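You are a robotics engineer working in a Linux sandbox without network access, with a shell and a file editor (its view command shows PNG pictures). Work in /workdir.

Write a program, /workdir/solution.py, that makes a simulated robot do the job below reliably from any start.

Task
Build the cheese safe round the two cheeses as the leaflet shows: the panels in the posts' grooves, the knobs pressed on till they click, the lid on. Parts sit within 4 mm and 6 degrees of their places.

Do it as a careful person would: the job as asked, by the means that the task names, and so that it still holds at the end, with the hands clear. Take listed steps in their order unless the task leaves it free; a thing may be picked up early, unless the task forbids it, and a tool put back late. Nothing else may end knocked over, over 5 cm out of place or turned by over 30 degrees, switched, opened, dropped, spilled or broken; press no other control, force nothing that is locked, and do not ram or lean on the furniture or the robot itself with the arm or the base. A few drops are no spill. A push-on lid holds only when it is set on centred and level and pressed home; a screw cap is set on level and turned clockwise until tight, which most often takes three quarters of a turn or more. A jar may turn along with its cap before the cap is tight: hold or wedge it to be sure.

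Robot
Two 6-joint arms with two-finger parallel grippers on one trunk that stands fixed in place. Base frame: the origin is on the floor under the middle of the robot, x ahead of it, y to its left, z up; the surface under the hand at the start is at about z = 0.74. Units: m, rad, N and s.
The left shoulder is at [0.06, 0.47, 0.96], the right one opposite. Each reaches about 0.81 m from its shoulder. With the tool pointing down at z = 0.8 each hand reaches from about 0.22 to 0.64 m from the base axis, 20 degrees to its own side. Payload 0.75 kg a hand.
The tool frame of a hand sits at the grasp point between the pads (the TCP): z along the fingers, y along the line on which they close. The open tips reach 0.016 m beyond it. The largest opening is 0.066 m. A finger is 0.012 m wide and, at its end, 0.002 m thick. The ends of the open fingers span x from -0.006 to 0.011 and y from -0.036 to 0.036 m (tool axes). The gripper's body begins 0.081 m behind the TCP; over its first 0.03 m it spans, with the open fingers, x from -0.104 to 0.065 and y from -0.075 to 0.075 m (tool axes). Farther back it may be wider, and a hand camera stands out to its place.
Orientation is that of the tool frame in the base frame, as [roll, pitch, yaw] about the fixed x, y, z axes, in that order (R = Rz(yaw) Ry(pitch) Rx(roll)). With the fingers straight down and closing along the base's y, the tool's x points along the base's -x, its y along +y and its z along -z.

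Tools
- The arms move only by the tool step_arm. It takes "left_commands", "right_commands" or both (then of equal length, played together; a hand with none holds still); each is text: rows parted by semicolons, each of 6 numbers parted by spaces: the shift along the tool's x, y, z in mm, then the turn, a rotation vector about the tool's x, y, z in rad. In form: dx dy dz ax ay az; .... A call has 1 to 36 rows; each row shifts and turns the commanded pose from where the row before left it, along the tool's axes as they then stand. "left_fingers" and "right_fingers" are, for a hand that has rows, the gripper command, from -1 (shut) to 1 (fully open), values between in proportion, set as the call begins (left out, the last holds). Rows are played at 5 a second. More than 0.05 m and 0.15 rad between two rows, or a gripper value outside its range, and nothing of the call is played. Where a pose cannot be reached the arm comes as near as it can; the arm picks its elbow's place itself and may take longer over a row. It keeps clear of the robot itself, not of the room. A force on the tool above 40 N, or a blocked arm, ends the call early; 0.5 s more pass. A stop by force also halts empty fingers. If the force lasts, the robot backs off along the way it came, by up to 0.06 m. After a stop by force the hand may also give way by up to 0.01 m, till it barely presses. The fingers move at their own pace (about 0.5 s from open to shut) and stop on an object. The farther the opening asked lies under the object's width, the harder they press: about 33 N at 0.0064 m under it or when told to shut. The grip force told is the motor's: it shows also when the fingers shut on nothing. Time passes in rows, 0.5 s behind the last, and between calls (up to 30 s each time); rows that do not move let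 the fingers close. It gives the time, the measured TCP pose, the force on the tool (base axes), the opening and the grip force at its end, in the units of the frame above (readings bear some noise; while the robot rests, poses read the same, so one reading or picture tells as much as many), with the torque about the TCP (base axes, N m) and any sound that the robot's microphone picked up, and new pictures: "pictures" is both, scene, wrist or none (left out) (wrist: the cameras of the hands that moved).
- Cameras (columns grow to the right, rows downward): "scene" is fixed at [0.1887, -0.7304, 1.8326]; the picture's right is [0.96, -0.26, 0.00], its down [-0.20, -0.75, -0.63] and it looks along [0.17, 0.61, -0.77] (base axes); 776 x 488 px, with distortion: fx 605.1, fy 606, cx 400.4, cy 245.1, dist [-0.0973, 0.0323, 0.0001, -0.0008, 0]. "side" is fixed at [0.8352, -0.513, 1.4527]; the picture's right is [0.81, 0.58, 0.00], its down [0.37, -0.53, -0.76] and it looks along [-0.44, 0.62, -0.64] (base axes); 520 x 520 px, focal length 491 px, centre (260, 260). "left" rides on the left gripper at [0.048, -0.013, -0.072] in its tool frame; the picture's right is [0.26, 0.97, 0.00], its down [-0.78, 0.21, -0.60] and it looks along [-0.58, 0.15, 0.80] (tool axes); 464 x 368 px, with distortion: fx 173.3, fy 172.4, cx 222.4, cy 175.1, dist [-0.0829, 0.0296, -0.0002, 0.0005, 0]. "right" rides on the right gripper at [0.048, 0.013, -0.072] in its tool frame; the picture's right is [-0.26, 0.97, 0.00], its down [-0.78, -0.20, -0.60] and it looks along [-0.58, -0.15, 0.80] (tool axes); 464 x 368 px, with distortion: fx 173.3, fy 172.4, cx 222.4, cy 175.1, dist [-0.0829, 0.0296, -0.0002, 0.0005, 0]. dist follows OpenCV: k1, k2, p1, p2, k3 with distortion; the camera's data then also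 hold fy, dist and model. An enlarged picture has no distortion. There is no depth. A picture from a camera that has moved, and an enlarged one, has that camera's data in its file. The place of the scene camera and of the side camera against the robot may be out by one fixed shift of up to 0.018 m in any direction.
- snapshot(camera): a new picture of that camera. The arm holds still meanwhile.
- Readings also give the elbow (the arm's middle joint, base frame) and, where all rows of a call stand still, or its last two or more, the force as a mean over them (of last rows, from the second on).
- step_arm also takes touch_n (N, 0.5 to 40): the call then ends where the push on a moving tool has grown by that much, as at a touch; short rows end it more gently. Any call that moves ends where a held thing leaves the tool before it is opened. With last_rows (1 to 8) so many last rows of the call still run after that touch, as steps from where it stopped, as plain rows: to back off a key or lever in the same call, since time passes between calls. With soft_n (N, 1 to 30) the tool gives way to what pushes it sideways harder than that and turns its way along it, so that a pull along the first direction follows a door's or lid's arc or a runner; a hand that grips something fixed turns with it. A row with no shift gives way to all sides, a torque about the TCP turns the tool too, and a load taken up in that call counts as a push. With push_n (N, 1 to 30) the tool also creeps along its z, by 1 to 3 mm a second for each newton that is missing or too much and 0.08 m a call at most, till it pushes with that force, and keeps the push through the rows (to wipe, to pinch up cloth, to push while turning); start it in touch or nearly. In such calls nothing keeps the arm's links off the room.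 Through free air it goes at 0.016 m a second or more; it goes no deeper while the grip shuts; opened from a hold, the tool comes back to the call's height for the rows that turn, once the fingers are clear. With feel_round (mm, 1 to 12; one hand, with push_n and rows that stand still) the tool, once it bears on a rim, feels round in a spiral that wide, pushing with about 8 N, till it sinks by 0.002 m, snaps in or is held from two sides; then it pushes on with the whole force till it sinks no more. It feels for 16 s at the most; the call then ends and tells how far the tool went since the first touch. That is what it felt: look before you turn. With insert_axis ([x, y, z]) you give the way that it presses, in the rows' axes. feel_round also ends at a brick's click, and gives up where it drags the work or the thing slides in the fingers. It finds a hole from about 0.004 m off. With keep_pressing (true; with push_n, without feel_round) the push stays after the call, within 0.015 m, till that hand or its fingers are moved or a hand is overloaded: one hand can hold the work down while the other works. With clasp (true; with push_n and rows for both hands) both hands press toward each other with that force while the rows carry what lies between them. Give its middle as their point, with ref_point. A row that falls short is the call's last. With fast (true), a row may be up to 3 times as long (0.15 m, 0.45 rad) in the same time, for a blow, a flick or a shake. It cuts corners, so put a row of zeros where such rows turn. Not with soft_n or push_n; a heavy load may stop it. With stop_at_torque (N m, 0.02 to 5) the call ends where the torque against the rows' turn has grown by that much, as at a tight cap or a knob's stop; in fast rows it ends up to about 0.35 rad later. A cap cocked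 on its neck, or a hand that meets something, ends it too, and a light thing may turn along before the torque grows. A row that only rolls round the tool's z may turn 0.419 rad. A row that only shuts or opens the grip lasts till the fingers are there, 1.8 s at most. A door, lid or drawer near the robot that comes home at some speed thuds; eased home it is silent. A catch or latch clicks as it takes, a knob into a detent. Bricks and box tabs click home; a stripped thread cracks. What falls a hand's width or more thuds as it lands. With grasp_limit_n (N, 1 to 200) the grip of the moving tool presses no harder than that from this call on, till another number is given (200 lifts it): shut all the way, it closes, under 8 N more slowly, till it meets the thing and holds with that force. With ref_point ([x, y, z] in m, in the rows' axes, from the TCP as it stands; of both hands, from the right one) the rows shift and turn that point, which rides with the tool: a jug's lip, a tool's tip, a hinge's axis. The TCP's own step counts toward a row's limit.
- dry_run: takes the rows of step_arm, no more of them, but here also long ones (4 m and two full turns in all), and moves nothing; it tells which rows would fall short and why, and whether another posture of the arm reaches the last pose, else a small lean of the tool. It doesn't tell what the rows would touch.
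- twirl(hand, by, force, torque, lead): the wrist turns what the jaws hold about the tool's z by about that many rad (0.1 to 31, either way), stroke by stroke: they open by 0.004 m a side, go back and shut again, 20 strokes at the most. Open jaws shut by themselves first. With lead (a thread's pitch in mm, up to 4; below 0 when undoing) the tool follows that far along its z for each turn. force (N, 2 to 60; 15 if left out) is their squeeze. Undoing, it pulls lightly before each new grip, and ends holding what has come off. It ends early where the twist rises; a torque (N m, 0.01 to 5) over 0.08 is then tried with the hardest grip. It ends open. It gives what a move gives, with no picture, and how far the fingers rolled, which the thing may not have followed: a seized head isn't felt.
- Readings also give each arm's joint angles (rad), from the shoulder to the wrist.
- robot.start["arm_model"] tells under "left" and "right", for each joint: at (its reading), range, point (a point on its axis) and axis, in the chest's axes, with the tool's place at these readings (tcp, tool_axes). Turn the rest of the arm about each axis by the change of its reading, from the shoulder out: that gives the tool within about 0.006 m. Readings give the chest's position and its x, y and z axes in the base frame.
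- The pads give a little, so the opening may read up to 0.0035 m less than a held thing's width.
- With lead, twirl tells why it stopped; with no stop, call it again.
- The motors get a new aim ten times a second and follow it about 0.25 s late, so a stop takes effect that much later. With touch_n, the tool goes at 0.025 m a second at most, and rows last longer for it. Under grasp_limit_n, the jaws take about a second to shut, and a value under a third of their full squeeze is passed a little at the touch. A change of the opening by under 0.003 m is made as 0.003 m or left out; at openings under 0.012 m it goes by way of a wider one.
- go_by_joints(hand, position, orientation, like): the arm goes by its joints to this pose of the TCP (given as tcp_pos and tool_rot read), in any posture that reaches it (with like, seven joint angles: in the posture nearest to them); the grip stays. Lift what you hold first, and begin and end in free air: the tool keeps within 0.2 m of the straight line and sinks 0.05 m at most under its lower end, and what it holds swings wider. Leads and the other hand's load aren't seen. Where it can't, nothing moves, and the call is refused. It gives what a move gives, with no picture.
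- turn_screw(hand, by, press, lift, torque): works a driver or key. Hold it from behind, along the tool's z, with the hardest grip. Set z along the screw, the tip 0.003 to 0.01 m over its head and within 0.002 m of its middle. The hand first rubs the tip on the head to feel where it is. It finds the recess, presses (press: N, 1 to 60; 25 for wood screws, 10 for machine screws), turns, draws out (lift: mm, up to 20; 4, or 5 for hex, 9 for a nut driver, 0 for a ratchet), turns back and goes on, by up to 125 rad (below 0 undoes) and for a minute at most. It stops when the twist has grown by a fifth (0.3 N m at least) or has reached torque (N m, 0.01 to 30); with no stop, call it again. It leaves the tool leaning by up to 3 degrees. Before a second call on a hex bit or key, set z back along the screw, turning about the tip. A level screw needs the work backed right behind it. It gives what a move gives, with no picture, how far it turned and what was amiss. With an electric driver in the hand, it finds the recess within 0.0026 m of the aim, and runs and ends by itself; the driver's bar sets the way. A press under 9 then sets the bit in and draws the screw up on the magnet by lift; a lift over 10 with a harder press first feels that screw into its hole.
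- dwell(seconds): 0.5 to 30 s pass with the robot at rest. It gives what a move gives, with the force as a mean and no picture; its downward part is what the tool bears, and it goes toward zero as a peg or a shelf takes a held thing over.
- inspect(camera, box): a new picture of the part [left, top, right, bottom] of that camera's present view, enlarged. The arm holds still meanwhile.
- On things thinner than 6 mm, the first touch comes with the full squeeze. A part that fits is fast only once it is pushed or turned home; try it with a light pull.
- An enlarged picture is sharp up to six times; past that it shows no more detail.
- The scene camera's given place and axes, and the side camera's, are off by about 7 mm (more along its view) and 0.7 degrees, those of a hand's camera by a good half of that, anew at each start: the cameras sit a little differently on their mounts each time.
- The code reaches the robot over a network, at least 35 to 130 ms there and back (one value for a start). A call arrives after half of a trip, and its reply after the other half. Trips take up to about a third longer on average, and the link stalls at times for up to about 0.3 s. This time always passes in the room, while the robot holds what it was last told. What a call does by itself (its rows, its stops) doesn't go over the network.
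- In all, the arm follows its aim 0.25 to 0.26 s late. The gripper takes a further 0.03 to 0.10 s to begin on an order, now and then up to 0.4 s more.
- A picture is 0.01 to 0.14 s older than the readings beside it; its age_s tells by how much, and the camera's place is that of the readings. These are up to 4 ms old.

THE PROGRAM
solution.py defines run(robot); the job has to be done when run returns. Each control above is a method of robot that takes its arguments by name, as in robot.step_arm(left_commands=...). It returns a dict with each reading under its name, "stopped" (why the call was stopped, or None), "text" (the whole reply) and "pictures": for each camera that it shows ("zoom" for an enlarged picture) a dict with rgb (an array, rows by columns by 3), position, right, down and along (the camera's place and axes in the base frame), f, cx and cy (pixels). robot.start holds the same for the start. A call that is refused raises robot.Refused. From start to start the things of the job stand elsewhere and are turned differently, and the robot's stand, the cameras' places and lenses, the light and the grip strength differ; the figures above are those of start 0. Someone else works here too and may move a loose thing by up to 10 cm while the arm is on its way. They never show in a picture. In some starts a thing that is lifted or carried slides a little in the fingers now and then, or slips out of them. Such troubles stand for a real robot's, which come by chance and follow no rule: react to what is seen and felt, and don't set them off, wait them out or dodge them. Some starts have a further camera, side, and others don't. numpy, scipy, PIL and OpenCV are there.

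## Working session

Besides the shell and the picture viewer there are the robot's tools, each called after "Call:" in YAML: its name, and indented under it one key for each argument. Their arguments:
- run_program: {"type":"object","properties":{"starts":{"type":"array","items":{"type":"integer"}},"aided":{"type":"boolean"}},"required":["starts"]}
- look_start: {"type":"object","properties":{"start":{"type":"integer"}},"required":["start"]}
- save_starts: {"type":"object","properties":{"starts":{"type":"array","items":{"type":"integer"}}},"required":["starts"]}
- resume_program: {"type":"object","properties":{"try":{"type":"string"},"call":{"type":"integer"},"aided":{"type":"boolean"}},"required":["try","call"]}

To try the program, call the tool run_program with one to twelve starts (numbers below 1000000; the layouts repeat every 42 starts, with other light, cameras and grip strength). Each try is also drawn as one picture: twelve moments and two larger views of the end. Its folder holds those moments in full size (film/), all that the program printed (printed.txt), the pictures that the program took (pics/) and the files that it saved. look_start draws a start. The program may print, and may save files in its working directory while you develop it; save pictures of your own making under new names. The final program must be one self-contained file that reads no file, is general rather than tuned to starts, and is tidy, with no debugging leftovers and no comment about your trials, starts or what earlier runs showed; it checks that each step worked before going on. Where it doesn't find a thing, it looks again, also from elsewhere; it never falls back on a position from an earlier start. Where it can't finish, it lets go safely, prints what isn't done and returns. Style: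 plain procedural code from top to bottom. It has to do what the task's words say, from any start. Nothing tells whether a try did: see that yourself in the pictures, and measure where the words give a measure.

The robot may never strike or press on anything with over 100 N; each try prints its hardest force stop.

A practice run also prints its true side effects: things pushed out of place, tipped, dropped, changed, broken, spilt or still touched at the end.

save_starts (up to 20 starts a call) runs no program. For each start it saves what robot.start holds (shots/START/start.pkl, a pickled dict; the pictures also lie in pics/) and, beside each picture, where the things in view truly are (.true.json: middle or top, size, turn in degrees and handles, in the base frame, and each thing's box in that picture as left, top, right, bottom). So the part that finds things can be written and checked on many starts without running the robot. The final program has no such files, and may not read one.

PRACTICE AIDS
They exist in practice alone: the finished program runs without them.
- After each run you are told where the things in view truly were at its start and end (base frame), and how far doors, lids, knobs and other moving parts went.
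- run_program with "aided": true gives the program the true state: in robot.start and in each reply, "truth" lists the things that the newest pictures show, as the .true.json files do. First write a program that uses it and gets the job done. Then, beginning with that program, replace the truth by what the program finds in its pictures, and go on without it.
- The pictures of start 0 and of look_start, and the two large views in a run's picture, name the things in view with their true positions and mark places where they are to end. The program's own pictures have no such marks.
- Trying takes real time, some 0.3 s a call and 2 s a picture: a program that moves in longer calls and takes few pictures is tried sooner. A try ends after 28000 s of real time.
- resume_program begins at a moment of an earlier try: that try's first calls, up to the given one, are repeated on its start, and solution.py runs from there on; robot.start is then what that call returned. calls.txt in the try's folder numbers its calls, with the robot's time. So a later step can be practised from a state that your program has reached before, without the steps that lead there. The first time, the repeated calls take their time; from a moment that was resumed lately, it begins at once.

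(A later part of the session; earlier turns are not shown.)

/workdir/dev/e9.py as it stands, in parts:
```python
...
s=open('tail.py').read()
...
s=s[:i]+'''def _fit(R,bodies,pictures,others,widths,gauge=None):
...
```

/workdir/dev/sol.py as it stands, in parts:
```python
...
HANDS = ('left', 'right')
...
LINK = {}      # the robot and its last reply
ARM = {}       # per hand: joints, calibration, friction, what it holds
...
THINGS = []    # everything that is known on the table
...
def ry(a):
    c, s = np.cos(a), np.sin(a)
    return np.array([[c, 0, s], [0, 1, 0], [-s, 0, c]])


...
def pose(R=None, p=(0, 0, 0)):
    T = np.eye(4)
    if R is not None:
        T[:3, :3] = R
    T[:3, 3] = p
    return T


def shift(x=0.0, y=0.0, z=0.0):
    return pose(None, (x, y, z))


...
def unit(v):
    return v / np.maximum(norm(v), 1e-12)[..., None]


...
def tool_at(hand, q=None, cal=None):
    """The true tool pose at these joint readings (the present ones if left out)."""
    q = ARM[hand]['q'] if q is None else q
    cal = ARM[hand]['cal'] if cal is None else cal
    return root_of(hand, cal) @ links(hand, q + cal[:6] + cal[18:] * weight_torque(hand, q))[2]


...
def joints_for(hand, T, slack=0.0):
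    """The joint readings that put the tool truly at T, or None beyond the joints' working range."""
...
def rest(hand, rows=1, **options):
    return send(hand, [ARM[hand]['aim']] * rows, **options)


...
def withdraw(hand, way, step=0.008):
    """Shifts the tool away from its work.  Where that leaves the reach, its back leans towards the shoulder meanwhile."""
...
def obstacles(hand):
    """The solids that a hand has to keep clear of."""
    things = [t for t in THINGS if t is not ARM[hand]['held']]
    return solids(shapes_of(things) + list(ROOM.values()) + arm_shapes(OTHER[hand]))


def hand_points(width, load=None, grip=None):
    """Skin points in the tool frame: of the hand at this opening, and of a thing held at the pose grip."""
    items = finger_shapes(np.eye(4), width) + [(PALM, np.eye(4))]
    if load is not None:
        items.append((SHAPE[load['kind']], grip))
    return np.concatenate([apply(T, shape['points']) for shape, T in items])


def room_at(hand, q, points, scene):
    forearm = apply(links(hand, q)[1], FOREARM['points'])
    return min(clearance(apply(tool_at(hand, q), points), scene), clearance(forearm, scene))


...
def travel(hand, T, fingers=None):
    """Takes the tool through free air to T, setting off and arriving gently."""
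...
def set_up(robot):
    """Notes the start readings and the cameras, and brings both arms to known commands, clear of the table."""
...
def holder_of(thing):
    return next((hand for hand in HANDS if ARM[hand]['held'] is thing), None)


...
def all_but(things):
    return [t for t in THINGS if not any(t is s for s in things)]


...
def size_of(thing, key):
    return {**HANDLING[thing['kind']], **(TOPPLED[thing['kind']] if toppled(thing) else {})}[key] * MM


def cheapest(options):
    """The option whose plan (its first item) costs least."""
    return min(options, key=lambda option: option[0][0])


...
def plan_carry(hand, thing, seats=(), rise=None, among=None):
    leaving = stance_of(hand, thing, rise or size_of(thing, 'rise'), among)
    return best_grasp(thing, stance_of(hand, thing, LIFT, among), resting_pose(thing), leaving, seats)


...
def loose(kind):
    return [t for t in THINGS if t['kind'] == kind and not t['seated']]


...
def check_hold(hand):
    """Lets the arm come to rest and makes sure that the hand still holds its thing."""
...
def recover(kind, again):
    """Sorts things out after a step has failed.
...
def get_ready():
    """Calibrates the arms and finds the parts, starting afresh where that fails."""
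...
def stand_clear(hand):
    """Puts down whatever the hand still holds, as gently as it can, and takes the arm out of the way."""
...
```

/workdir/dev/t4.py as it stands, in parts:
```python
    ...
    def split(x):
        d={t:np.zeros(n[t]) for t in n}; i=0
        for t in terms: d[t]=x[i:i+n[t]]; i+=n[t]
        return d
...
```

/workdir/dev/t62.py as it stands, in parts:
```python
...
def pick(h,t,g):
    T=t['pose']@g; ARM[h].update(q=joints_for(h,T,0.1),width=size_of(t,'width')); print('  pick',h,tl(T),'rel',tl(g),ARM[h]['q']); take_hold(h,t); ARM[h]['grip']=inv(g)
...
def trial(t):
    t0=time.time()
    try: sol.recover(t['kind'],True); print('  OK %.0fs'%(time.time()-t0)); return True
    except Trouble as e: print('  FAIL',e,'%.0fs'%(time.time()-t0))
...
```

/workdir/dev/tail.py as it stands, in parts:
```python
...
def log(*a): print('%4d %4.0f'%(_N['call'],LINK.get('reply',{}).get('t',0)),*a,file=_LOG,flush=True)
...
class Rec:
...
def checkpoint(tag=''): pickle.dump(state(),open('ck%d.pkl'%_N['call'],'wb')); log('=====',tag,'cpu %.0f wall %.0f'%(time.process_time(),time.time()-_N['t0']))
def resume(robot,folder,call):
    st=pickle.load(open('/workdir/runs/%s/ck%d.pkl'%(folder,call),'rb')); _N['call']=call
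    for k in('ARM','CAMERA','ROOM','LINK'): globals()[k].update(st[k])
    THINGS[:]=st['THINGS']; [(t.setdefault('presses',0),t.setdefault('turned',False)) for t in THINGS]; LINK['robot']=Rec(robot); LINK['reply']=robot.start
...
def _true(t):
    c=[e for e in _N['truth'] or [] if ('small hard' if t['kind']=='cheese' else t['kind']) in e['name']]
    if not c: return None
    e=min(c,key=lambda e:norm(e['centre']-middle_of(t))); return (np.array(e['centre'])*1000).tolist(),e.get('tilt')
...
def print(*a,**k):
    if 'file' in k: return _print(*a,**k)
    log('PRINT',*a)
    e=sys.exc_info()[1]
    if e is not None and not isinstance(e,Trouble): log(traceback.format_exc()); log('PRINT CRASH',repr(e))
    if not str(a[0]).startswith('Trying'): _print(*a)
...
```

```bash
cd /workdir && cat dev/src/50_motion.py && cat dev/ov.sh dev/lg.sh
```

```text
# ---------------------------------------------------------------- moving

PARK = {'left': downward((0.22, 0.56, 1.08), 0.3), 'right': downward((0.22, -0.56, 1.08), -0.3)}


def friction_lag(hand, q, way):
    """How far the command has to lead each joint that moves the given way (1 or -1)."""
    load = abs(weight_torque(hand, q)[1])
    ahead = np.array([0.003, 0.008 - 0.0017 * load, 0.004, 0.004, 0.004, 0.004]) + ARM[hand]['lag'][0]
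    back = np.array([-0.003, -0.014 - 0.0037 * load, -0.011, -0.004, -0.004, -0.004]) + ARM[hand]['lag'][1]
    return np.where(way > 0, ahead, back)


def send(hand, aims, fingers=None, **options):
    """Commands a series of joint aims, one row each.  Tells whether they were all played."""
    arm, rows = ARM[hand], []
    last = arm['command']
    for aim in aims:
        T = links(hand, aim)[2]
        whole = untwist(inv(last) @ T)
        n = int(max(norm(whole[:3]) / 0.048, norm(whole[3:]) / 0.145)) + 1
        rows += [between(last, T, (k + 1) / n) for k in range(n)]
        last = T
    if fingers is not None:
        options[hand + '_fingers'] = float(np.clip(2 * fingers / OPENING - 1, -1, 1))
    for first in range(0, len(rows), 36):
        poses = [arm['command']] + rows[first:first + 36]
        steps = [untwist(inv(A) @ B) for A, B in zip(poses, poses[1:])]
        options[hand + '_commands'] = ';'.join('%.4f %.4f %.4f %.6f %.6f %.6f' % (*s[:3] / MM, *s[3:]) for s in steps)
        reply = take_readings(LINK['robot'].step_arm(**options))
        if reply['stopped'] or 'out of reach' in reply['text']:
            arm.update(command=read_tool(reply, hand), aim=arm['q'], stopped=(reply['stopped'] or 'out of reach').split(';')[0])
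            anchor(hand, arm['q'] + (friction_lag(hand, arm['q'], 1) + friction_lag(hand, arm['q'], -1)) / 2)
            return False
        arm['command'] = poses[-1]
    arm['aim'] = aims[-1]
    return True


def anchor(hand, q):
    """Goes by joints to q; after that the robot's commanded pose is known exactly."""
    T = links(hand, q)[2]
    angles = Rotation.from_matrix(T[:3, :3]).as_euler('xyz')
    try:
        reply = take_readings(LINK['robot'].go_by_joints(
            hand=hand, position=T[:3, 3].tolist(), orientation=angles.tolist(), like=np.insert(q, 2, 0).tolist()))
    except LINK['robot'].Refused:
        return
    ARM[hand].update(command=read_tool(reply, hand) if reply['stopped'] else T, aim=ARM[hand]['q'] if reply['stopped'] else q)


def follow(hand, path, learn=True, **options):
    """Moves through joint vectors, one a row, leading each joint by its friction.  Tells whether it got through."""
    arm = ARM[hand]
    start = mark = arm['q']
    aim, way, aims = arm['aim'], np.zeros(6), []
    for q in path:
        moves = np.abs(q - mark) > 0.0008
        way = np.where(moves, np.sign(q - mark), way)
        lag = friction_lag(hand, q, way)
        if len(path) == 1:
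            lag = way * np.maximum(way * lag - 0.0015, way * (aim - mark))
        aim, mark = np.where(moves, q + lag, aim), np.where(moves, q, mark)
        aims.append(aim)
    if not send(hand, aims + [aim], **options):
        return False
    if learn:
        surplus = np.clip(aim - arm['q'] - friction_lag(hand, arm['q'], way), -0.008, 0.008)
        for side, sign in enumerate((1, -1)):
            arm['lag'][side] += 0.3 * surplus * ((way == sign) & (np.abs(arm['q'] - start) > 0.004))
        arm['lag'] = np.clip(arm['lag'], -0.012, 0.012)
    return True


def rest(hand, rows=1, **options):
    return send(hand, [ARM[hand]['aim']] * rows, **options)


def travel_of(hand, a, b):
    """Roughly how far the hand and what it holds sweep between two joint vectors."""
    return float(norm((a - b) * (0.5, 0.55, 0.45, 0.25, 0.3, 0.17)))


def straight(hand, A, B, step):
    """Joint vectors along the straight line from one tool pose to another, or None if it leaves the reach."""
    whole = untwist(inv(A) @ B)
    n = int(max(norm(whole[:3]), 0.2 * norm(whole[3:])) / step) + 1
    path = [joints_for(hand, between(A, B, (k + 1) / n), 0.08) for k in range(n)]
    return None if any(q is None for q in path) else path


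def glide(hand, T, step=0.012, **options):
    """Moves the tool straight to T.  Tells whether it got through without a stop."""
    path = straight(hand, tool_at(hand), T, step)
    if path is None:
        raise Trouble('a straight move is out of reach')
    return follow(hand, path, **options)


def withdraw(hand, way, step=0.008):
    """Shifts the tool away from its work.  Where that leaves the reach, its back leans towards the shoulder meanwhile."""
    T = tool_at(hand)
    axis = unit(np.cross((0, 0, 1), SHOULDER[hand] - T[:3, 3]))
    for lean in (0, 0.05, 0.1, 0.2, 0.3):
        path = straight(hand, T, pose(Rotation.from_rotvec(lean * axis).as_matrix() @ T[:3, :3], T[:3, 3] + way), step)
        if path:
            return follow(hand, path)
    raise Trouble('the %s hand cannot draw back' % hand)


def settle(hand, T, points=np.zeros((1, 3)), within=0.8 * MM, tries=5):
    """Nudges the joints till the given points of the tool frame lie where they do with the tool at T."""
    for _ in range(tries):
        miss = (apply(tool_at(hand), points) - apply(T, points)) * (1, 1, 0.6)
        if norm(miss).max() < within or not glide(hand, T):
            return


# ---------------------------------------------------------------- keeping clear

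def obstacles(hand):
    """The solids that a hand has to keep clear of."""
    things = [t for t in THINGS if t is not ARM[hand]['held']]
    return solids(shapes_of(things) + list(ROOM.values()) + arm_shapes(OTHER[hand]))


def hand_points(width, load=None, grip=None):
    """Skin points in the tool frame: of the hand at this opening, and of a thing held at the pose grip."""
    items = finger_shapes(np.eye(4), width) + [(PALM, np.eye(4))]
    if load is not None:
        items.append((SHAPE[load['kind']], grip))
    return np.concatenate([apply(T, shape['points']) for shape, T in items])


def room_at(hand, q, points, scene):
    forearm = apply(links(hand, q)[1], FOREARM['points'])
    return min(clearance(apply(tool_at(hand, q), points), scene), clearance(forearm, scene))


def find_route(hand, goal, width, wish=0.022):
    """Joint vectors to pass on straight joint moves that lead to goal, if possible wish clear of everything."""
    arm, scene = ARM[hand], obstacles(hand)
    points = hand_points(width, arm['held'], arm['grip'])
    ends = [(q, room_at(hand, q, points, scene)) for q in (arm['q'], goal)]

    def clear(a, b):
        n = int(travel_of(hand, a, b) / 0.015) + 1
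        for share in sorted(np.arange(1, n + 1) / n, key=lambda s: (s * 7.3) % 1):
            q = a + (b - a) * share
            need = min([wish] + [room - 0.003 + 0.15 * max(0, travel_of(hand, q, end) - 0.04) for end, room in ends])
            if room_at(hand, q, points, scene) < need:
                return False
        return True

    if clear(arm['q'], goal):
        return [goal]
    trees, random = ([[arm['q']]], [[goal]]), np.random.default_rng(0)
    for attempt in range(260):
        own, other = trees[attempt % 2], trees[1 - attempt % 2]
        branch = own[random.integers(len(own))] if attempt > 60 else own[0]
        T = tool_at(hand, branch[-1])
        step = random.uniform((-0.03, -0.03, 0.01), (0.03, 0.03, min(0.18, 0.025 + 0.005 * attempt)))
        step += unit((SHOULDER[hand] - T[:3, 3]) * (1, 1, 0)) * random.uniform(-0.02, 0.12) * (attempt > 14)
        q = joints_for(hand, shift(*step) @ T if attempt % 10 < 8 else T @ shift(z=-random.uniform(0.02, 0.08)))
        if q is None or not clear(branch[-1], q):
            continue
        own.append(branch + [q])
        for match in sorted(other, key=lambda b: travel_of(hand, q, b[-1]) - 3 * tool_at(hand, b[-1])[2, 3])[:2]:
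            if clear(q, match[-1]):
                route = own[-1] + match[::-1]
                return (route[::-1] if attempt % 2 else route)[1:]
    if wish > 0.01:
        return find_route(hand, goal, width, 0.008)
    raise Trouble('no free way for the %s arm' % hand)


def travel(hand, T, fingers=None):
    """Takes the tool through free air to T, setting off and arriving gently."""
    arm, goal = ARM[hand], joints_for(hand, T, 0.05)
    if goal is None:
        raise Trouble('out of reach for the %s arm' % hand)
    route = np.array([arm['q']] + find_route(hand, goal, max(arm['width'], fingers or 0)))
    marks = np.r_[0, np.cumsum([travel_of(hand, a, b) + 1e-9 for a, b in zip(route, route[1:])])]
    path, done = [], 0.0
    while done < marks[-1]:
        done += min(0.024 if arm['held'] else 0.034, 0.006 + 0.6 * done, 0.005 + 0.45 * (marks[-1] - done))
        path.append(np.array([np.interp(done, marks, column) for column in route.T]))
    if not follow(hand, path, fingers=fingers):
        raise Trouble('the %s arm was stopped: %s' % (hand, arm['stopped']))
    if norm(untwist(inv(T) @ tool_at(hand)) * (1, 1, 1, 0.2, 0.2, 0.2)) > 0.03:
        anchor(hand, arm['q'])
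        raise Trouble('the %s arm did not arrive' % hand)


def park(hand):
    if norm(tool_at(hand)[:3, 3] - PARK[hand][:3, 3]) > 0.05:
        travel(hand, PARK[hand])
#!/bin/bash
# ov.sh RUN... : overview of troubles
for r in "$@"; do for d in /workdir/runs/$r; do echo "== ${d##*/}"; grep -h "PRINT\|STOCK\|FOUND\|TESTDROP\|make_out\| ! " $d/log.txt | grep -v "heard: snap$\|test drop\|has slipped out\|PRINT.*was stopped" | sed 's/Trying again: //; s/; the commanded.*//; s/  */ /g' | awk '{k=$0; sub(/^ *[0-9]+ +[0-9]+/,"",k); if (k==l) next; l=k; print}' | cut -c1-${W:-150} | head -${N:-25}; done; done
#!/bin/bash
# lg.sh RUN fromcall tocall [v]
awk -v a=${2:-0} -v b=${3:-99999} '($1+0>=a && $1+0<=b && $1 ~ /^[0-9]+$/) || /Error|Trouble:|Refused/' /workdir/runs/$1/log.txt | if [ -z "$4" ]; then grep -v '  fit \|  settle\| find '; else cat; fi | cut -c1-${W:-190} | sed 's/  */ /g'
```

```bash
cd /workdir && sed -i "s/sol.recover(t\['kind'\],True)/sol.recover(next_kind(),True)/" dev/t62.py && cat > dev/x_g.py <<'E'
# isolated drop tests: pick a thing, let it fall over the table, recover
RES=None
GROUPS=[[('cheese',1),('saucer',1),('knob',1),('cheese',0)],[('saucer',0),('cheese',1),('post',0)],[('cheese',1),('knob',0),('panel',0)]]
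def sort_out(t):
    for k in range(8):
        try: recover('none',False); log('PRINT SORTED',t['kind'],_true(t)); return
        except Exception as e: print('Trying again: %s.'%e)
    log('PRINT FAILED',t['kind'],_true(t)); t.update(askew=False,lost=False)
    for h in HANDS: stand_clear(h)
    t.update(askew=False,lost=False)
def drop(kind,tilted,rnd):
    (c,g),h,t=cheapest(((lambda p:(p[0]+rnd.random(),p[1]))(plan_carry(h,t)),h,t) for h in HANDS for t in loose(kind) if not t.get('tested'))
    if g is None: return
    t['tested']=True; pick(h,t,g); T=tool_at(h); mid=np.array([0.5,LINK['middle'],T[2,3]])
    for k in range(300):
        P=shift(*(unit(mid-T[:3,3])*rnd.uniform(0.0,0.1)+(rnd.uniform(0,0.1)*(T[0,3]<0.45)+0.05*(kind=='post'),rnd.uniform(-.05,.05),rnd.uniform(0,0.05+k*0.0006))))@T@pose(ry(tilted*rnd.choice((-1,1))*rnd.uniform(0.8,1.1)))
        q=joints_for(h,P)
        if q is not None and room_at(h,q,hand_points(size_of(t,'opening'),t,ARM[h]['grip']),obstacles(h))>0.015: break
    travel(h,P); log('  TESTDROP',kind,t['pose'][:3,3]*1000)
    rest(h,3,fingers=size_of(t,'opening')); withdraw(h,(0,0,0.03)); rest(h,3,fingers=0.0); check_hold(h)
def run(robot):
    robot=Rec(robot); _N['verbose']=True; n=int(os.getcwd().split('start')[-1]); rnd=np.random.default_rng(n)
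    if RES:
        resume(robot,*RES); sort_out([t for t in THINGS if t['askew'] or t['lost'] or holder_of(t)][0])
    else:
        set_up(robot); get_ready()
        for kind,tilted in GROUPS[n%3]:
            before=[t for t in THINGS if t.get('tested')]
            try: drop(kind,tilted,rnd)
            except Exception as e: print('Trying again: %s.'%e)
            new=[t for t in all_but(before) if t.get('tested')]
            if new: sort_out(new[0])
    checkpoint('end')
E
python dev/build.py x_g.py
```

```text
2884 lines
imports ok
```

Call:
run_program:
  starts: [210,211,212,213,214,215,216,217,218]
  aided: true

```text
start 210: the program ran to its end; ended at 650 s after 381 calls; force stops 0; side effects: none; picture: runs/030_start210/film.png
truly, at the start (base frame, m): cheese safe base middle [0.492, 0.131, 0.754], turned -85.0 degrees; grooved corner post middle [0.38, 0.468, 0.823], turned -93.0 degrees; grooved corner post middle [0.378, 0.413, 0.823], turned 177.0 degrees; grooved corner post middle [0.375, 0.357, 0.823], turned 177.0 degrees; grooved corner post middle [0.373, 0.301, 0.823], turned -3.0 degrees; gauze panel middle [0.32, -0.134, 0.802], turned -80.0 degrees; gauze panel middle [0.362, -0.127, 0.802], turned -80.0 degrees; gauze panel middle [0.403, -0.12, 0.802], turned -80.0 degrees; gauze panel middle [0.444, -0.113, 0.802], turned -80.0 degrees; small clay saucer middle [0.419, 0.563, 0.75], turned -66.0 degrees; small hard cheese middle [0.398, -0.279, 0.762], turned -89.0 degrees; small clay saucer middle [0.544, 0.625, 0.75], turned -128.0 degrees; small hard cheese middle [0.533, -0.235, 0.762], turned 165.0 degrees; top frame middle [0.546, 0.386, 0.746], turned 82.0 degrees; green safe lid middle [0.595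, -0.102, 0.758], turned -89.0 degrees; red corner knob middle [0.302, 0.061, 0.751], turned -39.0 degrees
truly, at the end (base frame, m): cheese safe base middle [0.492, 0.131, 0.754], turned -85.0 degrees; grooved corner post middle [0.38, 0.468, 0.823], turned -93.0 degrees; grooved corner post middle [0.378, 0.413, 0.823], turned 177.0 degrees; grooved corner post middle [0.375, 0.357, 0.823], turned 177.0 degrees; grooved corner post middle [0.373, 0.301, 0.823], turned -3.0 degrees; gauze panel middle [0.32, -0.135, 0.802], turned -80.0 degrees; gauze panel middle [0.361, -0.127, 0.802], turned -80.0 degrees; gauze panel middle [0.403, -0.12, 0.802], turned -80.0 degrees; gauze panel middle [0.444, -0.113, 0.802], turned -80.0 degrees; small clay saucer middle [0.441, 0.585, 0.75], turned -44.0 degrees; small hard cheese middle [0.498, -0.226, 0.762], turned -89.0 degrees; small clay saucer middle [0.544, 0.625, 0.75], turned -128.0 degrees; small hard cheese middle [0.486, -0.112, 0.762], turned 45.0 degrees; top frame middle [0.546, 0.387, 0.746], turned 82.0 degrees; green safe lid middle [0.595, -0.102, 0.758], turned -89.0 degrees; red corner knob middle [0.434, 0.12, 0.76], turned -40.0 degrees

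start 211: the program ran to its end; ended at 687 s after 408 calls; force stops 0; side effects: none; picture: runs/030_start211/film.png
truly, at the start (base frame, m): cheese safe base middle [0.553, 0.205, 0.754], turned -84.0 degrees; grooved corner post middle [0.329, 0.484, 0.823], turned -90.0 degrees; grooved corner post middle [0.328, 0.428, 0.823], turned 180.0 degrees; grooved corner post middle [0.328, 0.372, 0.823], turned 180.0 degrees; grooved corner post middle [0.327, 0.317, 0.823], turned 0.0 degrees; gauze panel middle [0.308, -0.023, 0.802], turned -89.0 degrees; gauze panel middle [0.35, -0.022, 0.802], turned -89.0 degrees; gauze panel middle [0.392, -0.021, 0.802], turned -89.0 degrees; gauze panel middle [0.434, -0.021, 0.802], turned -89.0 degrees; small clay saucer middle [0.34, 0.611, 0.75], turned 96.0 degrees; small hard cheese middle [0.319, -0.237, 0.762], turned -37.0 degrees; small clay saucer middle [0.496, 0.698, 0.75], turned -162.0 degrees; small hard cheese middle [0.444, -0.197, 0.762], turned -172.0 degrees; top frame middle [0.551, 0.45, 0.746], turned -98.0 degrees; green safe lid middle [0.59, -0.057, 0.758], turned 88.0 degrees; red corner knob middle [0.403, 0.31, 0.751], turned -136.0 degrees
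truly, at the end (base frame, m): cheese safe base middle [0.553, 0.205, 0.754], turned -84.0 degrees; grooved corner post middle [0.329, 0.485, 0.823], turned 180.0 degrees; grooved corner post middle [0.328, 0.428, 0.823], turned 180.0 degrees; grooved corner post middle [0.328, 0.372, 0.823], turned 180.0 degrees; grooved corner post middle [0.327, 0.317, 0.823], turned 0.0 degrees; gauze panel middle [0.308, -0.023, 0.802], turned -89.0 degrees; gauze panel middle [0.35, -0.022, 0.802], turned -89.0 degrees; gauze panel middle [0.392, -0.021, 0.802], turned -89.0 degrees; gauze panel middle [0.434, -0.021, 0.802], turned -89.0 degrees; small clay saucer middle [0.45, 0.62, 0.75], turned 94.0 degrees; small hard cheese middle [0.319, -0.237, 0.762], turned -37.0 degrees; small clay saucer middle [0.496, 0.698, 0.75], turned -162.0 degrees; small hard cheese middle [0.445, -0.188, 0.762], turned 152.0 degrees; top frame middle [0.551, 0.45, 0.746], turned -98.0 degrees; green safe lid middle [0.59, -0.057, 0.758], turned 88.0 degrees; red corner knob middle [0.403, 0.31, 0.751], turned -136.0 degrees

start 212: the program ran to its end; ended at 791 s after 460 calls; force stops 0; side effects: none; picture: runs/030_start212/film.png
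truly, at the start (base frame, m): cheese safe base middle [0.494, 0.146, 0.754], turned -80.0 degrees; grooved corner post middle [0.332, 0.519, 0.823], turned -84.0 degrees; grooved corner post middle [0.338, 0.463, 0.823], turned -174.0 degrees; grooved corner post middle [0.344, 0.407, 0.823], turned -174.0 degrees; grooved corner post middle [0.35, 0.352, 0.823], turned 6.0 degrees; gauze panel middle [0.332, -0.078, 0.802], turned -90.0 degrees; gauze panel middle [0.374, -0.078, 0.802], turned -90.0 degrees; gauze panel middle [0.416, -0.078, 0.802], turned -90.0 degrees; gauze panel middle [0.458, -0.078, 0.802], turned -90.0 degrees; small clay saucer middle [0.377, 0.639, 0.75], turned -161.0 degrees; small hard cheese middle [0.425, -0.257, 0.762], turned -100.0 degrees; small clay saucer middle [0.502, 0.639, 0.75], turned -176.0 degrees; small hard cheese middle [0.501, -0.3, 0.762], turned -16.0 degrees; top frame middle [0.562, 0.388, 0.746], turned 4.0 degrees; green safe lid middle [0.586, -0.077, 0.758], turned -7.0 degrees; red corner knob middle [0.338, 0.164, 0.751], turned -149.0 degrees
truly, at the end (base frame, m): cheese safe base middle [0.494, 0.146, 0.754], turned -80.0 degrees; grooved corner post middle [0.332, 0.519, 0.823], turned -84.0 degrees; grooved corner post middle [0.338, 0.463, 0.823], turned -174.0 degrees; grooved corner post middle [0.344, 0.407, 0.823], turned -174.0 degrees; grooved corner post middle [0.35, 0.352, 0.823], turned 6.0 degrees; gauze panel middle [0.332, -0.084, 0.802], turned -90.0 degrees; gauze panel middle [0.374, -0.084, 0.802], turned -90.0 degrees; gauze panel middle [0.42, -0.083, 0.802], turned -90.0 degrees; gauze panel middle [0.458, -0.083, 0.802], turned -90.0 degrees; small clay saucer middle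 [0.377, 0.639, 0.75], turned -161.0 degrees; small hard cheese middle [0.425, -0.257, 0.762], turned -100.0 degrees; small clay saucer middle [0.502, 0.639, 0.75], turned -176.0 degrees; small hard cheese middle [0.534, -0.232, 0.762], turned -130.0 degrees; top frame middle [0.562, 0.388, 0.746], turned 4.0 degrees; green safe lid middle [0.586, -0.077, 0.758], turned -7.0 degrees; red corner knob middle [0.338, 0.164, 0.751], turned -149.0 degrees

start 213: the program ran to its end; ended at 777 s after 446 calls; force stops 0; side effects: none; picture: runs/030_start213/film.png
truly, at the start (base frame, m): cheese safe base middle [0.499, 0.095, 0.754], turned -9.0 degrees; grooved corner post middle [0.345, 0.419, 0.823], turned -90.0 degrees; grooved corner post middle [0.345, 0.363, 0.823], turned 180.0 degrees; grooved corner post middle [0.345, 0.307, 0.823], turned 180.0 degrees; grooved corner post middle [0.345, 0.251, 0.823], turned 0.0 degrees; gauze panel middle [0.352, -0.129, 0.802], turned -97.0 degrees; gauze panel middle [0.393, -0.134, 0.802], turned -97.0 degrees; gauze panel middle [0.435, -0.14, 0.802], turned -97.0 degrees; gauze panel middle [0.477, -0.145, 0.802], turned -97.0 degrees; small clay saucer middle [0.347, 0.542, 0.75], turned 150.0 degrees; small hard cheese middle [0.376, -0.412, 0.762], turned 113.0 degrees; small clay saucer middle [0.515, 0.543, 0.75], turned -165.0 degrees; small hard cheese middle [0.478, -0.287, 0.762], turned -99.0 degrees; top frame middle [0.541, 0.362, 0.746], turned -88.0 degrees; green safe lid middle [0.623, -0.242, 0.758], turned -111.0 degrees; red corner knob middle [0.282, 0.272, 0.751], turned 15.0 degrees
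truly, at the end (base frame, m): cheese safe base middle [0.499, 0.095, 0.754], turned -9.0 degrees; grooved corner post middle [0.345, 0.419, 0.823], turned -90.0 degrees; grooved corner post middle [0.345, 0.363, 0.823], turned 180.0 degrees; grooved corner post middle [0.345, 0.307, 0.823], turned 180.0 degrees; grooved corner post middle [0.345, 0.251, 0.823], turned 0.0 degrees; gauze panel middle [0.352, -0.129, 0.802], turned -97.0 degrees; gauze panel middle [0.393, -0.134, 0.802], turned -97.0 degrees; gauze panel middle [0.435, -0.14, 0.802], turned -97.0 degrees; gauze panel middle [0.477, -0.145, 0.802], turned -97.0 degrees; small clay saucer middle [0.347, 0.542, 0.75], turned 150.0 degrees; small hard cheese middle [0.513, -0.358, 0.762], turned 1.0 degrees; small clay saucer middle [0.467, 0.534, 0.75], turned 161.0 degrees; small hard cheese middle [0.474, -0.289, 0.762], turned -97.0 degrees; top frame middle [0.541, 0.361, 0.746], turned -88.0 degrees; green safe lid middle [0.623, -0.242, 0.758], turned -111.0 degrees; red corner knob middle [0.282, 0.272, 0.751], turned 15.0 degrees

start 214: the program ran to its end; ended at 621 s after 360 calls; force stops 0; side effects: none; picture: runs/030_start214/film.png
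truly, at the start (base frame, m): cheese safe base middle [0.485, 0.172, 0.754], turned -91.0 degrees; grooved corner post middle [0.347, 0.518, 0.823], turned -80.0 degrees; grooved corner post middle [0.356, 0.463, 0.823], turned -170.0 degrees; grooved corner post middle [0.366, 0.408, 0.823], turned -170.0 degrees; grooved corner post middle [0.375, 0.353, 0.823], turned 10.0 degrees; gauze panel middle [0.32, -0.122, 0.802], turned -88.0 degrees; gauze panel middle [0.362, -0.121, 0.802], turned -88.0 degrees; gauze panel middle [0.404, -0.119, 0.802], turned -88.0 degrees; gauze panel middle [0.446, -0.117, 0.802], turned -88.0 degrees; small clay saucer middle [0.351, 0.67, 0.75], turned 25.0 degrees; small hard cheese middle [0.439, 0.026, 0.762], turned -4.0 degrees; small clay saucer middle [0.529, 0.57, 0.75], turned 94.0 degrees; small hard cheese middle [0.42, -0.378, 0.762], turned 129.0 degrees; top frame middle [0.556, 0.403, 0.746], turned -88.0 degrees; green safe lid middle [0.633, -0.197, 0.758], turned -1.0 degrees; red corner knob middle [0.33, 0.273, 0.751], turned -97.0 degrees
truly, at the end (base frame, m): cheese safe base middle [0.485, 0.172, 0.754], turned -91.0 degrees; grooved corner post middle [0.347, 0.518, 0.823], turned -80.0 degrees; grooved corner post middle [0.356, 0.463, 0.823], turned -170.0 degrees; grooved corner post middle [0.365, 0.407, 0.823], turned 100.0 degrees; grooved corner post middle [0.375, 0.353, 0.823], turned 10.0 degrees; gauze panel middle [0.32, -0.122, 0.802], turned -88.0 degrees; gauze panel middle [0.362, -0.121, 0.802], turned -88.0 degrees; gauze panel middle [0.404, -0.119, 0.802], turned -88.0 degrees; gauze panel middle [0.446, -0.117, 0.802], turned -88.0 degrees; small clay saucer middle [0.351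, 0.67, 0.75], turned 25.0 degrees; small hard cheese middle [0.414, 0.54, 0.762], turned -171.0 degrees; small clay saucer middle [0.523, 0.574, 0.75], turned 96.0 degrees; small hard cheese middle [0.42, -0.378, 0.762], turned 129.0 degrees; top frame middle [0.556, 0.403, 0.746], turned -88.0 degrees; green safe lid middle [0.633, -0.197, 0.758], turned -1.0 degrees; red corner knob middle [0.33, 0.273, 0.751], turned -97.0 degrees

start 215: the program ran to its end; ended at 722 s after 464 calls; force stops 0; side effects: none; picture: runs/030_start215/film.png
truly, at the start (base frame, m): cheese safe base middle [0.44, 0.05, 0.754], turned -90.0 degrees; grooved corner post middle [0.335, 0.382, 0.823], turned -96.0 degrees; grooved corner post middle [0.329, 0.326, 0.823], turned 174.0 degrees; grooved corner post middle [0.323, 0.271, 0.823], turned 174.0 degrees; grooved corner post middle [0.317, 0.215, 0.823], turned -6.0 degrees; gauze panel middle [0.278, -0.166, 0.802], turned -90.0 degrees; gauze panel middle [0.32, -0.165, 0.802], turned -90.0 degrees; gauze panel middle [0.362, -0.165, 0.802], turned -90.0 degrees; gauze panel middle [0.404, -0.165, 0.802], turned -90.0 degrees; small clay saucer middle [0.293, 0.484, 0.75], turned -83.0 degrees; small hard cheese middle [0.343, -0.451, 0.762], turned -128.0 degrees; small clay saucer middle [0.455, 0.507, 0.75], turned 29.0 degrees; small hard cheese middle [0.314, -0.328, 0.762], turned 105.0 degrees; top frame middle [0.537, 0.325, 0.746], turned -87.0 degrees; green safe lid middle [0.578, -0.289, 0.758], turned 169.0 degrees; red corner knob middle [0.627, 0.109, 0.751], turned 167.0 degrees
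truly, at the end (base frame, m): cheese safe base middle [0.44, 0.05, 0.754], turned -90.0 degrees; grooved corner post middle [0.335, 0.382, 0.823], turned -96.0 degrees; grooved corner post middle [0.329, 0.326, 0.823], turned 174.0 degrees; grooved corner post middle [0.323, 0.271, 0.823], turned 174.0 degrees; grooved corner post middle [0.317, 0.215, 0.823], turned -6.0 degrees; gauze panel middle [0.28, -0.166, 0.802], turned -90.0 degrees; gauze panel middle [0.322, -0.166, 0.802], turned -90.0 degrees; gauze panel middle [0.36, -0.166, 0.802], turned -90.0 degrees; gauze panel middle [0.459, -0.152, 0.758], turned -88.0 degrees; small clay saucer middle [0.293, 0.484, 0.75], turned -83.0 degrees; small hard cheese middle [0.343, -0.451, 0.762], turned -128.0 degrees; small clay saucer middle [0.455, 0.507, 0.75], turned 29.0 degrees; small hard cheese middle [0.418, -0.39, 0.762], turned 51.0 degrees; top frame middle [0.537, 0.325, 0.746], turned -87.0 degrees; green safe lid middle [0.581, -0.29, 0.758], turned 169.0 degrees; red corner knob middle [0.627, 0.109, 0.751], turned 167.0 degrees

start 216: the program ran to its end; ended at 780 s after 431 calls; force stops 0; side effects: none; picture: runs/030_start216/film.png
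truly, at the start (base frame, m): cheese safe base middle [0.524, 0.152, 0.754], turned 93.0 degrees; grooved corner post middle [0.327, 0.514, 0.823], turned -88.0 degrees; grooved corner post middle [0.329, 0.458, 0.823], turned -178.0 degrees; grooved corner post middle [0.33, 0.402, 0.823], turned -178.0 degrees; grooved corner post middle [0.332, 0.346, 0.823], turned 2.0 degrees; gauze panel middle [0.329, -0.124, 0.802], turned -76.0 degrees; gauze panel middle [0.37, -0.113, 0.802], turned -76.0 degrees; gauze panel middle [0.411, -0.103, 0.802], turned -76.0 degrees; gauze panel middle [0.451, -0.092, 0.802], turned -76.0 degrees; small clay saucer middle [0.448, 0.611, 0.75], turned 22.0 degrees; small hard cheese middle [0.402, -0.333, 0.762], turned -133.0 degrees; small clay saucer middle [0.334, 0.703, 0.75], turned 103.0 degrees; small hard cheese middle [0.701, -0.246, 0.762], turned 94.0 degrees; top frame middle [0.501, 0.393, 0.746], turned -88.0 degrees; green safe lid middle [0.58, -0.078, 0.758], turned -90.0 degrees; red corner knob middle [0.327, 0.18, 0.751], turned -125.0 degrees
truly, at the end (base frame, m): cheese safe base middle [0.524, 0.152, 0.754], turned 93.0 degrees; grooved corner post middle [0.327, 0.514, 0.823], turned -88.0 degrees; grooved corner post middle [0.329, 0.458, 0.823], turned -178.0 degrees; grooved corner post middle [0.33, 0.402, 0.823], turned -178.0 degrees; grooved corner post middle [0.332, 0.346, 0.823], turned 2.0 degrees; gauze panel middle [0.329, -0.124, 0.802], turned -76.0 degrees; gauze panel middle [0.37, -0.113, 0.802], turned -76.0 degrees; gauze panel middle [0.411, -0.103, 0.802], turned -76.0 degrees; gauze panel middle [0.451, -0.092, 0.802], turned -76.0 degrees; small clay saucer middle [0.542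, 0.593, 0.75], turned 22.0 degrees; small hard cheese middle [0.538, -0.285, 0.762], turned 145.0 degrees; small clay saucer middle [0.334, 0.703, 0.75], turned 103.0 degrees; small hard cheese middle [0.405, -0.316, 0.762], turned 13.0 degrees; top frame middle [0.501, 0.393, 0.746], turned -88.0 degrees; green safe lid middle [0.58, -0.078, 0.758], turned -90.0 degrees; red corner knob middle [0.46, 0.212, 0.764], turned -138.0 degrees

start 217: the program ran to its end; ended at 707 s after 413 calls; force stops 0; side effects: none; picture: runs/030_start217/film.png
truly, at the start (base frame, m): cheese safe base middle [0.494, 0.181, 0.754], turned -98.0 degrees; grooved corner post middle [0.367, 0.541, 0.823], turned -84.0 degrees; grooved corner post middle [0.373, 0.486, 0.823], turned -174.0 degrees; grooved corner post middle [0.379, 0.43, 0.823], turned -174.0 degrees; grooved corner post middle [0.385, 0.375, 0.823], turned 6.0 degrees; gauze panel middle [0.321, -0.038, 0.802], turned -92.0 degrees; gauze panel middle [0.363, -0.04, 0.802], turned -92.0 degrees; gauze panel middle [0.405, -0.041, 0.802], turned -92.0 degrees; gauze panel middle [0.447, -0.043, 0.802], turned -92.0 degrees; small clay saucer middle [0.354, 0.659, 0.75], turned 4.0 degrees; small hard cheese middle [0.621, -0.156, 0.762], turned 55.0 degrees; small clay saucer middle [0.47, 0.688, 0.75], turned 135.0 degrees; small hard cheese middle [0.466, -0.315, 0.762], turned -65.0 degrees; top frame middle [0.538, 0.459, 0.746], turned -92.0 degrees; green safe lid middle [0.58, -0.028, 0.758], turned -90.0 degrees; red corner knob middle [0.297, 0.221, 0.751], turned -92.0 degrees
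truly, at the end (base frame, m): cheese safe base middle [0.494, 0.18, 0.754], turned -98.0 degrees; grooved corner post middle [0.367, 0.541, 0.823], turned -84.0 degrees; grooved corner post middle [0.372, 0.486, 0.823], turned -174.0 degrees; grooved corner post middle [0.378, 0.43, 0.823], turned -174.0 degrees; grooved corner post middle [0.385, 0.374, 0.823], turned -85.0 degrees; gauze panel middle [0.321, -0.038, 0.802], turned -92.0 degrees; gauze panel middle [0.363, -0.04, 0.802], turned -92.0 degrees; gauze panel middle [0.405, -0.041, 0.802], turned -92.0 degrees; gauze panel middle [0.447, -0.043, 0.802], turned -92.0 degrees; small clay saucer middle [0.362, 0.645, 0.75], turned 67.0 degrees; small hard cheese middle [0.621, -0.156, 0.762], turned 55.0 degrees; small clay saucer middle [0.47, 0.689, 0.75], turned 134.0 degrees; small hard cheese middle [0.458, -0.188, 0.762], turned 165.0 degrees; top frame middle [0.538, 0.459, 0.746], turned -92.0 degrees; green safe lid middle [0.58, -0.028, 0.758], turned -90.0 degrees; red corner knob middle [0.297, 0.221, 0.751], turned -92.0 degrees

start 218: the program ran to its end; ended at 713 s after 407 calls; force stops 0; side effects: none; picture: runs/030_start218/film.png
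truly, at the start (base frame, m): cheese safe base middle [0.49, 0.137, 0.754], turned -91.0 degrees; grooved corner post middle [0.354, 0.489, 0.823], turned -95.0 degrees; grooved corner post middle [0.348, 0.433, 0.823], turned 175.0 degrees; grooved corner post middle [0.343, 0.377, 0.823], turned 175.0 degrees; grooved corner post middle [0.338, 0.322, 0.823], turned -5.0 degrees; gauze panel middle [0.318, -0.103, 0.802], turned -94.0 degrees; gauze panel middle [0.36, -0.105, 0.802], turned -94.0 degrees; gauze panel middle [0.402, -0.108, 0.802], turned -94.0 degrees; gauze panel middle [0.444, -0.111, 0.802], turned -94.0 degrees; small clay saucer middle [0.452, 0.707, 0.75], turned -33.0 degrees; small hard cheese middle [0.331, -0.307, 0.762], turned 85.0 degrees; small clay saucer middle [0.638, 0.617, 0.75], turned 112.0 degrees; small hard cheese middle [0.468, -0.335, 0.762], turned -13.0 degrees; top frame middle [0.546, 0.388, 0.746], turned -86.0 degrees; green safe lid middle [0.633, -0.102, 0.758], turned -1.0 degrees; red corner knob middle [0.36, 0.161, 0.751], turned -92.0 degrees
truly, at the end (base frame, m): cheese safe base middle [0.489, 0.137, 0.754], turned -91.0 degrees; grooved corner post middle [0.354, 0.489, 0.823], turned -95.0 degrees; grooved corner post middle [0.348, 0.433, 0.823], turned 175.0 degrees; grooved corner post middle [0.343, 0.377, 0.823], turned 175.0 degrees; grooved corner post middle [0.338, 0.322, 0.823], turned -5.0 degrees; gauze panel middle [0.318, -0.103, 0.802], turned -94.0 degrees; gauze panel middle [0.356, -0.106, 0.802], turned -94.0 degrees; gauze panel middle [0.401, -0.109, 0.802], turned -94.0 degrees; gauze panel middle [0.444, -0.111, 0.802], turned -94.0 degrees; small clay saucer middle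 [0.452, 0.707, 0.75], turned -33.0 degrees; small hard cheese middle [0.414, -0.36, 0.762], turned 164.0 degrees; small clay saucer middle [0.638, 0.617, 0.75], turned 112.0 degrees; small hard cheese middle [0.473, -0.337, 0.762], turned -12.0 degrees; top frame middle [0.546, 0.388, 0.746], turned -86.0 degrees; green safe lid middle [0.633, -0.102, 0.758], turned -1.0 degrees; red corner knob middle [0.553, 0.553, 0.751], turned 131.0 degrees
```

```bash
cd /workdir && W=150 N=22 bash dev/ov.sh '030_*' | grep -v make_out | sed 's/askew /a/; s/ on None//; s/\.0,/,/g; s/\.0\]/]/g; s/PRINT //'
```

```text
== 030_start210
 146 286 TESTDROP cheese [554.6 -87. 876.4]
 147 286 ! step_arm None | heard: thud
 173 333 FOUND cheese [ 487.5 -111.8 762.7] lean 3 aFalse TRUE ([486, -112, 762], 180)
 173 333 SORTED cheese ([486, -112, 762], 180)
 195 374 TESTDROP saucer [506. 464.4 795.1]
 222 419 FOUND saucer [494.6 457.3 762.8] lean 0 aTrue TRUE ([493, 457, 762], 0)
 256 459 SORTED saucer ([441, 585, 750], 0)
 282 502 TESTDROP knob [447.1 63.3 904.4]
 283 502 ! step_arm None | heard: thud
 311 553 FOUND knob [435.6 121.1 760.1] lean 80 aTrue TRUE ([434, 120, 760], 78)
 311 553 the fallen knob cannot be taken.
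 332 553 FAILED knob ([434, 120, 760], 78)
 354 605 TESTDROP cheese [ 499.3 -225.7 802. ]
 381 650 FOUND cheese [ 499.4 -225.4 763.2] lean 2 aFalse TRUE ([498, -226, 762], 0)
 381 650 SORTED cheese ([498, -226, 762], 0)
== 030_start211
 150 278 TESTDROP saucer [449. 624.5 801.8]
 180 320 FOUND saucer [449.8 618.1 750.7] lean 1 aFalse TRUE ([450, 620, 750], 0)
 180 320 SORTED saucer ([450, 620, 750], 0)
 202 358 TESTDROP cheese [ 554.9 -176.2 865.9]
 203 358 ! step_arm None | heard: thud
 232 400 FOUND cheese [ 520. -207. 764.5] lean 90 aTrue TRUE ([524, -204, 764], 90)
 305 537 SORTED cheese ([445, -188, 762], 180)
 327 568 TESTDROP post [463.1 441.8 842.7]
 360 610 FOUND post [556.9 440.9 754.1] lean 89 aTrue TRUE ([560, 444, 754], 89)
 408 687 SORTED post ([329, 485, 823], 0)
== 030_start212
 148 287 TESTDROP cheese [ 537.2 -221.5 832.7]
 178 334 FOUND cheese [ 491.9 -235.9 763.9] lean 91 aTrue TRUE ([480, -246, 764], 90)
 220 420 SORTED cheese ([534, -232, 762], 0)
 241 451 TESTDROP knob [364.1 243.2 795.4]
 271 496 FOUND knob [356.5 292.3 750.3] lean 81 aTrue TRUE ([338, 164, 751], 0)
 311 582 SORTED knob ([338, 164, 751], 0)
 335 618 TESTDROP panel [397.7 -0.4 803.7]
 369 683 FOUND panel [414.7 -1.5 820.6] lean 16 aTrue TRUE ([407, -11, 821], 16)
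 392 718 the grip on the panel failed.
 460 791 SORTED panel ([374, -84, 802], 0)
== 030_start213
 146 278 TESTDROP cheese [ 383.1 -373.3 804.7]
 176 323 FOUND cheese [ 420.6 -365.7 764. ] lean 89 aTrue TRUE ([419, -368, 764], 90)
 213 429 SORTED cheese ([513, -358, 762], 180)
 234 463 TESTDROP saucer [487.6 489. 821.7]
 264 508 FOUND saucer [456.5 473.2 758.7] lean 17 aTrue TRUE ([458, 471, 759], 17)
 301 548 SORTED saucer ([467, 534, 750], 0)
 323 575 TESTDROP knob [492. 50.8 787.6]
 353 618 FOUND knob [443.8 70.2 760.1] lean 77 aTrue TRUE ([282, 272, 751], 0)
 392 699 SORTED knob ([282, 272, 751], 0)
 416 731 TESTDROP cheese [ 479.2 -276.3 785.7]
 446 776 FOUND cheese [ 475.3 -285.8 762.7] lean 2 aFalse TRUE ([474, -289, 762], 0)
 446 776 SORTED cheese ([474, -289, 762], 0)
== 030_start214
 145 266 TESTDROP saucer [533.3 578.8 769.3]
 175 308 FOUND saucer [533.1 583.1 749. ] lean 0 aFalse TRUE ([523, 574, 750], 0)
 175 308 SORTED saucer ([523, 574, 750], 0)
 197 344 TESTDROP cheese [478.8 17.5 806.7]
 227 385 FOUND cheese [491. 52. 762.7] lean 91 aTrue TRUE ([474, 44, 765], 90)
 264 487 SORTED cheese ([414, 540, 762], 0)
 285 515 TESTDROP post [497.3 377.7 836.5]
 318 558 FOUND post [496.1 377.9 826.8] lean 0 aTrue TRUE ([483, 370, 830], 0)
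 360 621 SORTED post ([365, 407, 823], 0)
== 030_start215
 143 285 TESTDROP cheese [ 448.3 -285.1 838. ]
 173 330 FOUND cheese [ 421.3 -323.6 766. ] lean 90 aTrue TRUE ([427, -312, 765], 90)
 209 428 SORTED cheese ([418, -390, 762], 0)
 234 456 TESTDROP knob [490.1 -93.4 813. ]
 264 495 FOUND knob [490.6 -93.7 749.9] lean 0 aFalse TRUE ([627, 109, 751], 0)
 264 495 SORTED knob ([627, 109, 751], 0)
 288 524 TESTDROP panel [ 434.6 -192.8 807.6]
 318 568 FOUND panel [ 452.4 -200.9 758.5] lean 74 aTrue TRUE ([456, -189, 758], 73)
 337 593 the grip on the panel failed.
 347 604 STOCK moved [('panel', array([ 511. , -188.3, 742.4]))]
 347 604 the panel has moved.
 370 624 the grip on the panel failed.
 381 634 the panel has moved.
 404 654 the grip on the panel failed.
 408 654 STOCK moved [('knob', array([492.8, -74.8, 741.4]))]
 427 675 the grip on the panel failed.
 437 682 STOCK moved [('panel', array([ 512.8, -166.9, 741. ]))]
 437 682 the panel has moved.
 462 713 the grip on the panel failed.
== 030_start216
 146 270 TESTDROP cheese [ 496. -248.4 855.2]
 147 270 ! step_arm None | heard: thud
 176 318 FOUND cheese [ 444.9 -249. 765.4] lean 89 aTrue TRUE ([439, -253, 765], 90)
 249 516 SORTED cheese ([538, -285, 762], 0)
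 256 531 STOCK moved [('saucer', array([541.7, 597.2, 740.4]))]
 256 531 the saucer has moved.
 260 531 SORTED saucer ([542, 593, 750], 0)
 280 558 TESTDROP knob [502.6 181.1 938.3]
 281 558 ! step_arm None | heard: thud
 310 602 FOUND knob [462.8 216.7 764.2] lean 91 aTrue TRUE ([460, 212, 764], 92)
 310 602 the fallen knob cannot be taken.
 338 602 FAILED knob ([460, 212, 764], 92)
 361 653 TESTDROP cheese [ 697.9 -247.6 814.7]
 391 688 FOUND cheese [ 644.8 -262.3 764. ] lean 91 aTrue TRUE ([639, -268, 764], 90)
 431 780 SORTED cheese ([405, -316, 762], 0)
== 030_start217
 147 278 TESTDROP saucer [461. 655.3 807.1]
 177 320 FOUND saucer [459.9 650.2 760.5] lean 26 aTrue TRUE ([452, 636, 763], 27)
 215 364 SORTED saucer ([362, 645, 750], 0)
 241 403 TESTDROP cheese [ 473.2 -330. 809.1]
 271 448 FOUND cheese [ 521.2 -335.3 764.7] lean 90 aTrue TRUE ([489, -349, 765], 90)
 312 558 SORTED cheese ([458, -188, 762], 180)
 335 595 TESTDROP post [503.4 356. 824.8]
 368 639 FOUND post [533.6 330.2 774.1] lean 81 aTrue TRUE ([517, 314, 775], 82)
 413 707 SORTED post ([385, 374, 823], 0)
== 030_start218
 147 281 TESTDROP cheese [ 406.1 -344.4 804.2]
 177 327 FOUND cheese [ 411.1 -366. 763.1] lean 1 aFalse TRUE ([414, -360, 762], 0)
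 177 327 SORTED cheese ([414, -360, 762], 0)
 199 366 TESTDROP knob [499. 167. 804.]
 230 413 FOUND knob [502.5 187.1 760.5] lean 95 aTrue TRUE ([498, 195, 762], 95)
 303 579 SORTED knob ([553, 553, 751], 0)
 330 616 TESTDROP panel [413.5 -38.9 797.9]
 360 660 FOUND panel [384.8 -52.1 816.9] lean 28 aTrue TRUE ([384, -47, 817], 28)
 407 713 SORTED panel ([401, -109, 802], 0)
```

```bash
cd /workdir && ls runs/030_start210/p01[5-7]*.png runs/030_start218/p01[6-7]*.png runs/030_start213/p01[6-7]*.png| xargs -n1 basename | tr '\n' ' '; cat dev/mt.py; grep -n "cheese" dev/src/20_shapes.py
```

```text
p0151.png p0152.png p0153.png p0156.png p0157.png p0160.png p0163.png p0166.png p0167.png p0170.png p0173.png p0179.png p0162.png p0165.png p0168.png p0169.png p0170.png p0173.png p0176.png p0160.png p0163.png p0166.png p0169.png p0170.png p0171.png p0174.png p0177.png import sys,cv2,numpy as np,glob
# mt.py cols height RUN:pic ...
cols,h=int(sys.argv[1]),int(sys.argv[2]); ims=[]
for a in sys.argv[3:]:
    r,p=a.split(':'); fs=sorted(glob.glob('/workdir/runs/%s/p[0-9]*.png'%r)); f=min(fs,key=lambda f:abs(int(f[-8:-4])-int(p)))
    im=cv2.imread(f); s=min(h/im.shape[0],h*1.25/im.shape[1]); im=cv2.resize(im,None,fx=s,fy=s,interpolation=cv2.INTER_AREA)
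    c=np.zeros((h,int(h*1.25)+1,3),np.uint8); c[:im.shape[0],:im.shape[1]]=im; cv2.putText(c,r[-6:]+':'+f[-8:-4],(3,14),0,0.5,(0,255,255),1); ims.append(c)
while len(ims)%cols: ims.append(ims[0]*0)
cv2.imwrite('/workdir/dev/m1.png',np.vstack([np.hstack(ims[k:k+cols]) for k in range(0,len(ims),cols)]))
146:    cheese=round_shape(YELLOW, [(21.3, 0), (23.6, 3.8), (24.3, 20), (24.2, 37), (21.7, 42.5), (18.8, 43.8)]),
```

```bash
cd /workdir && python dev/mt.py 3 300 030_start210:166 030_start210:170 030_start210:173 030_start218:168 030_start218:173 030_start218:176 030_start213:169 030_start213:174 030_start213:177
```

```text
(no output)
```

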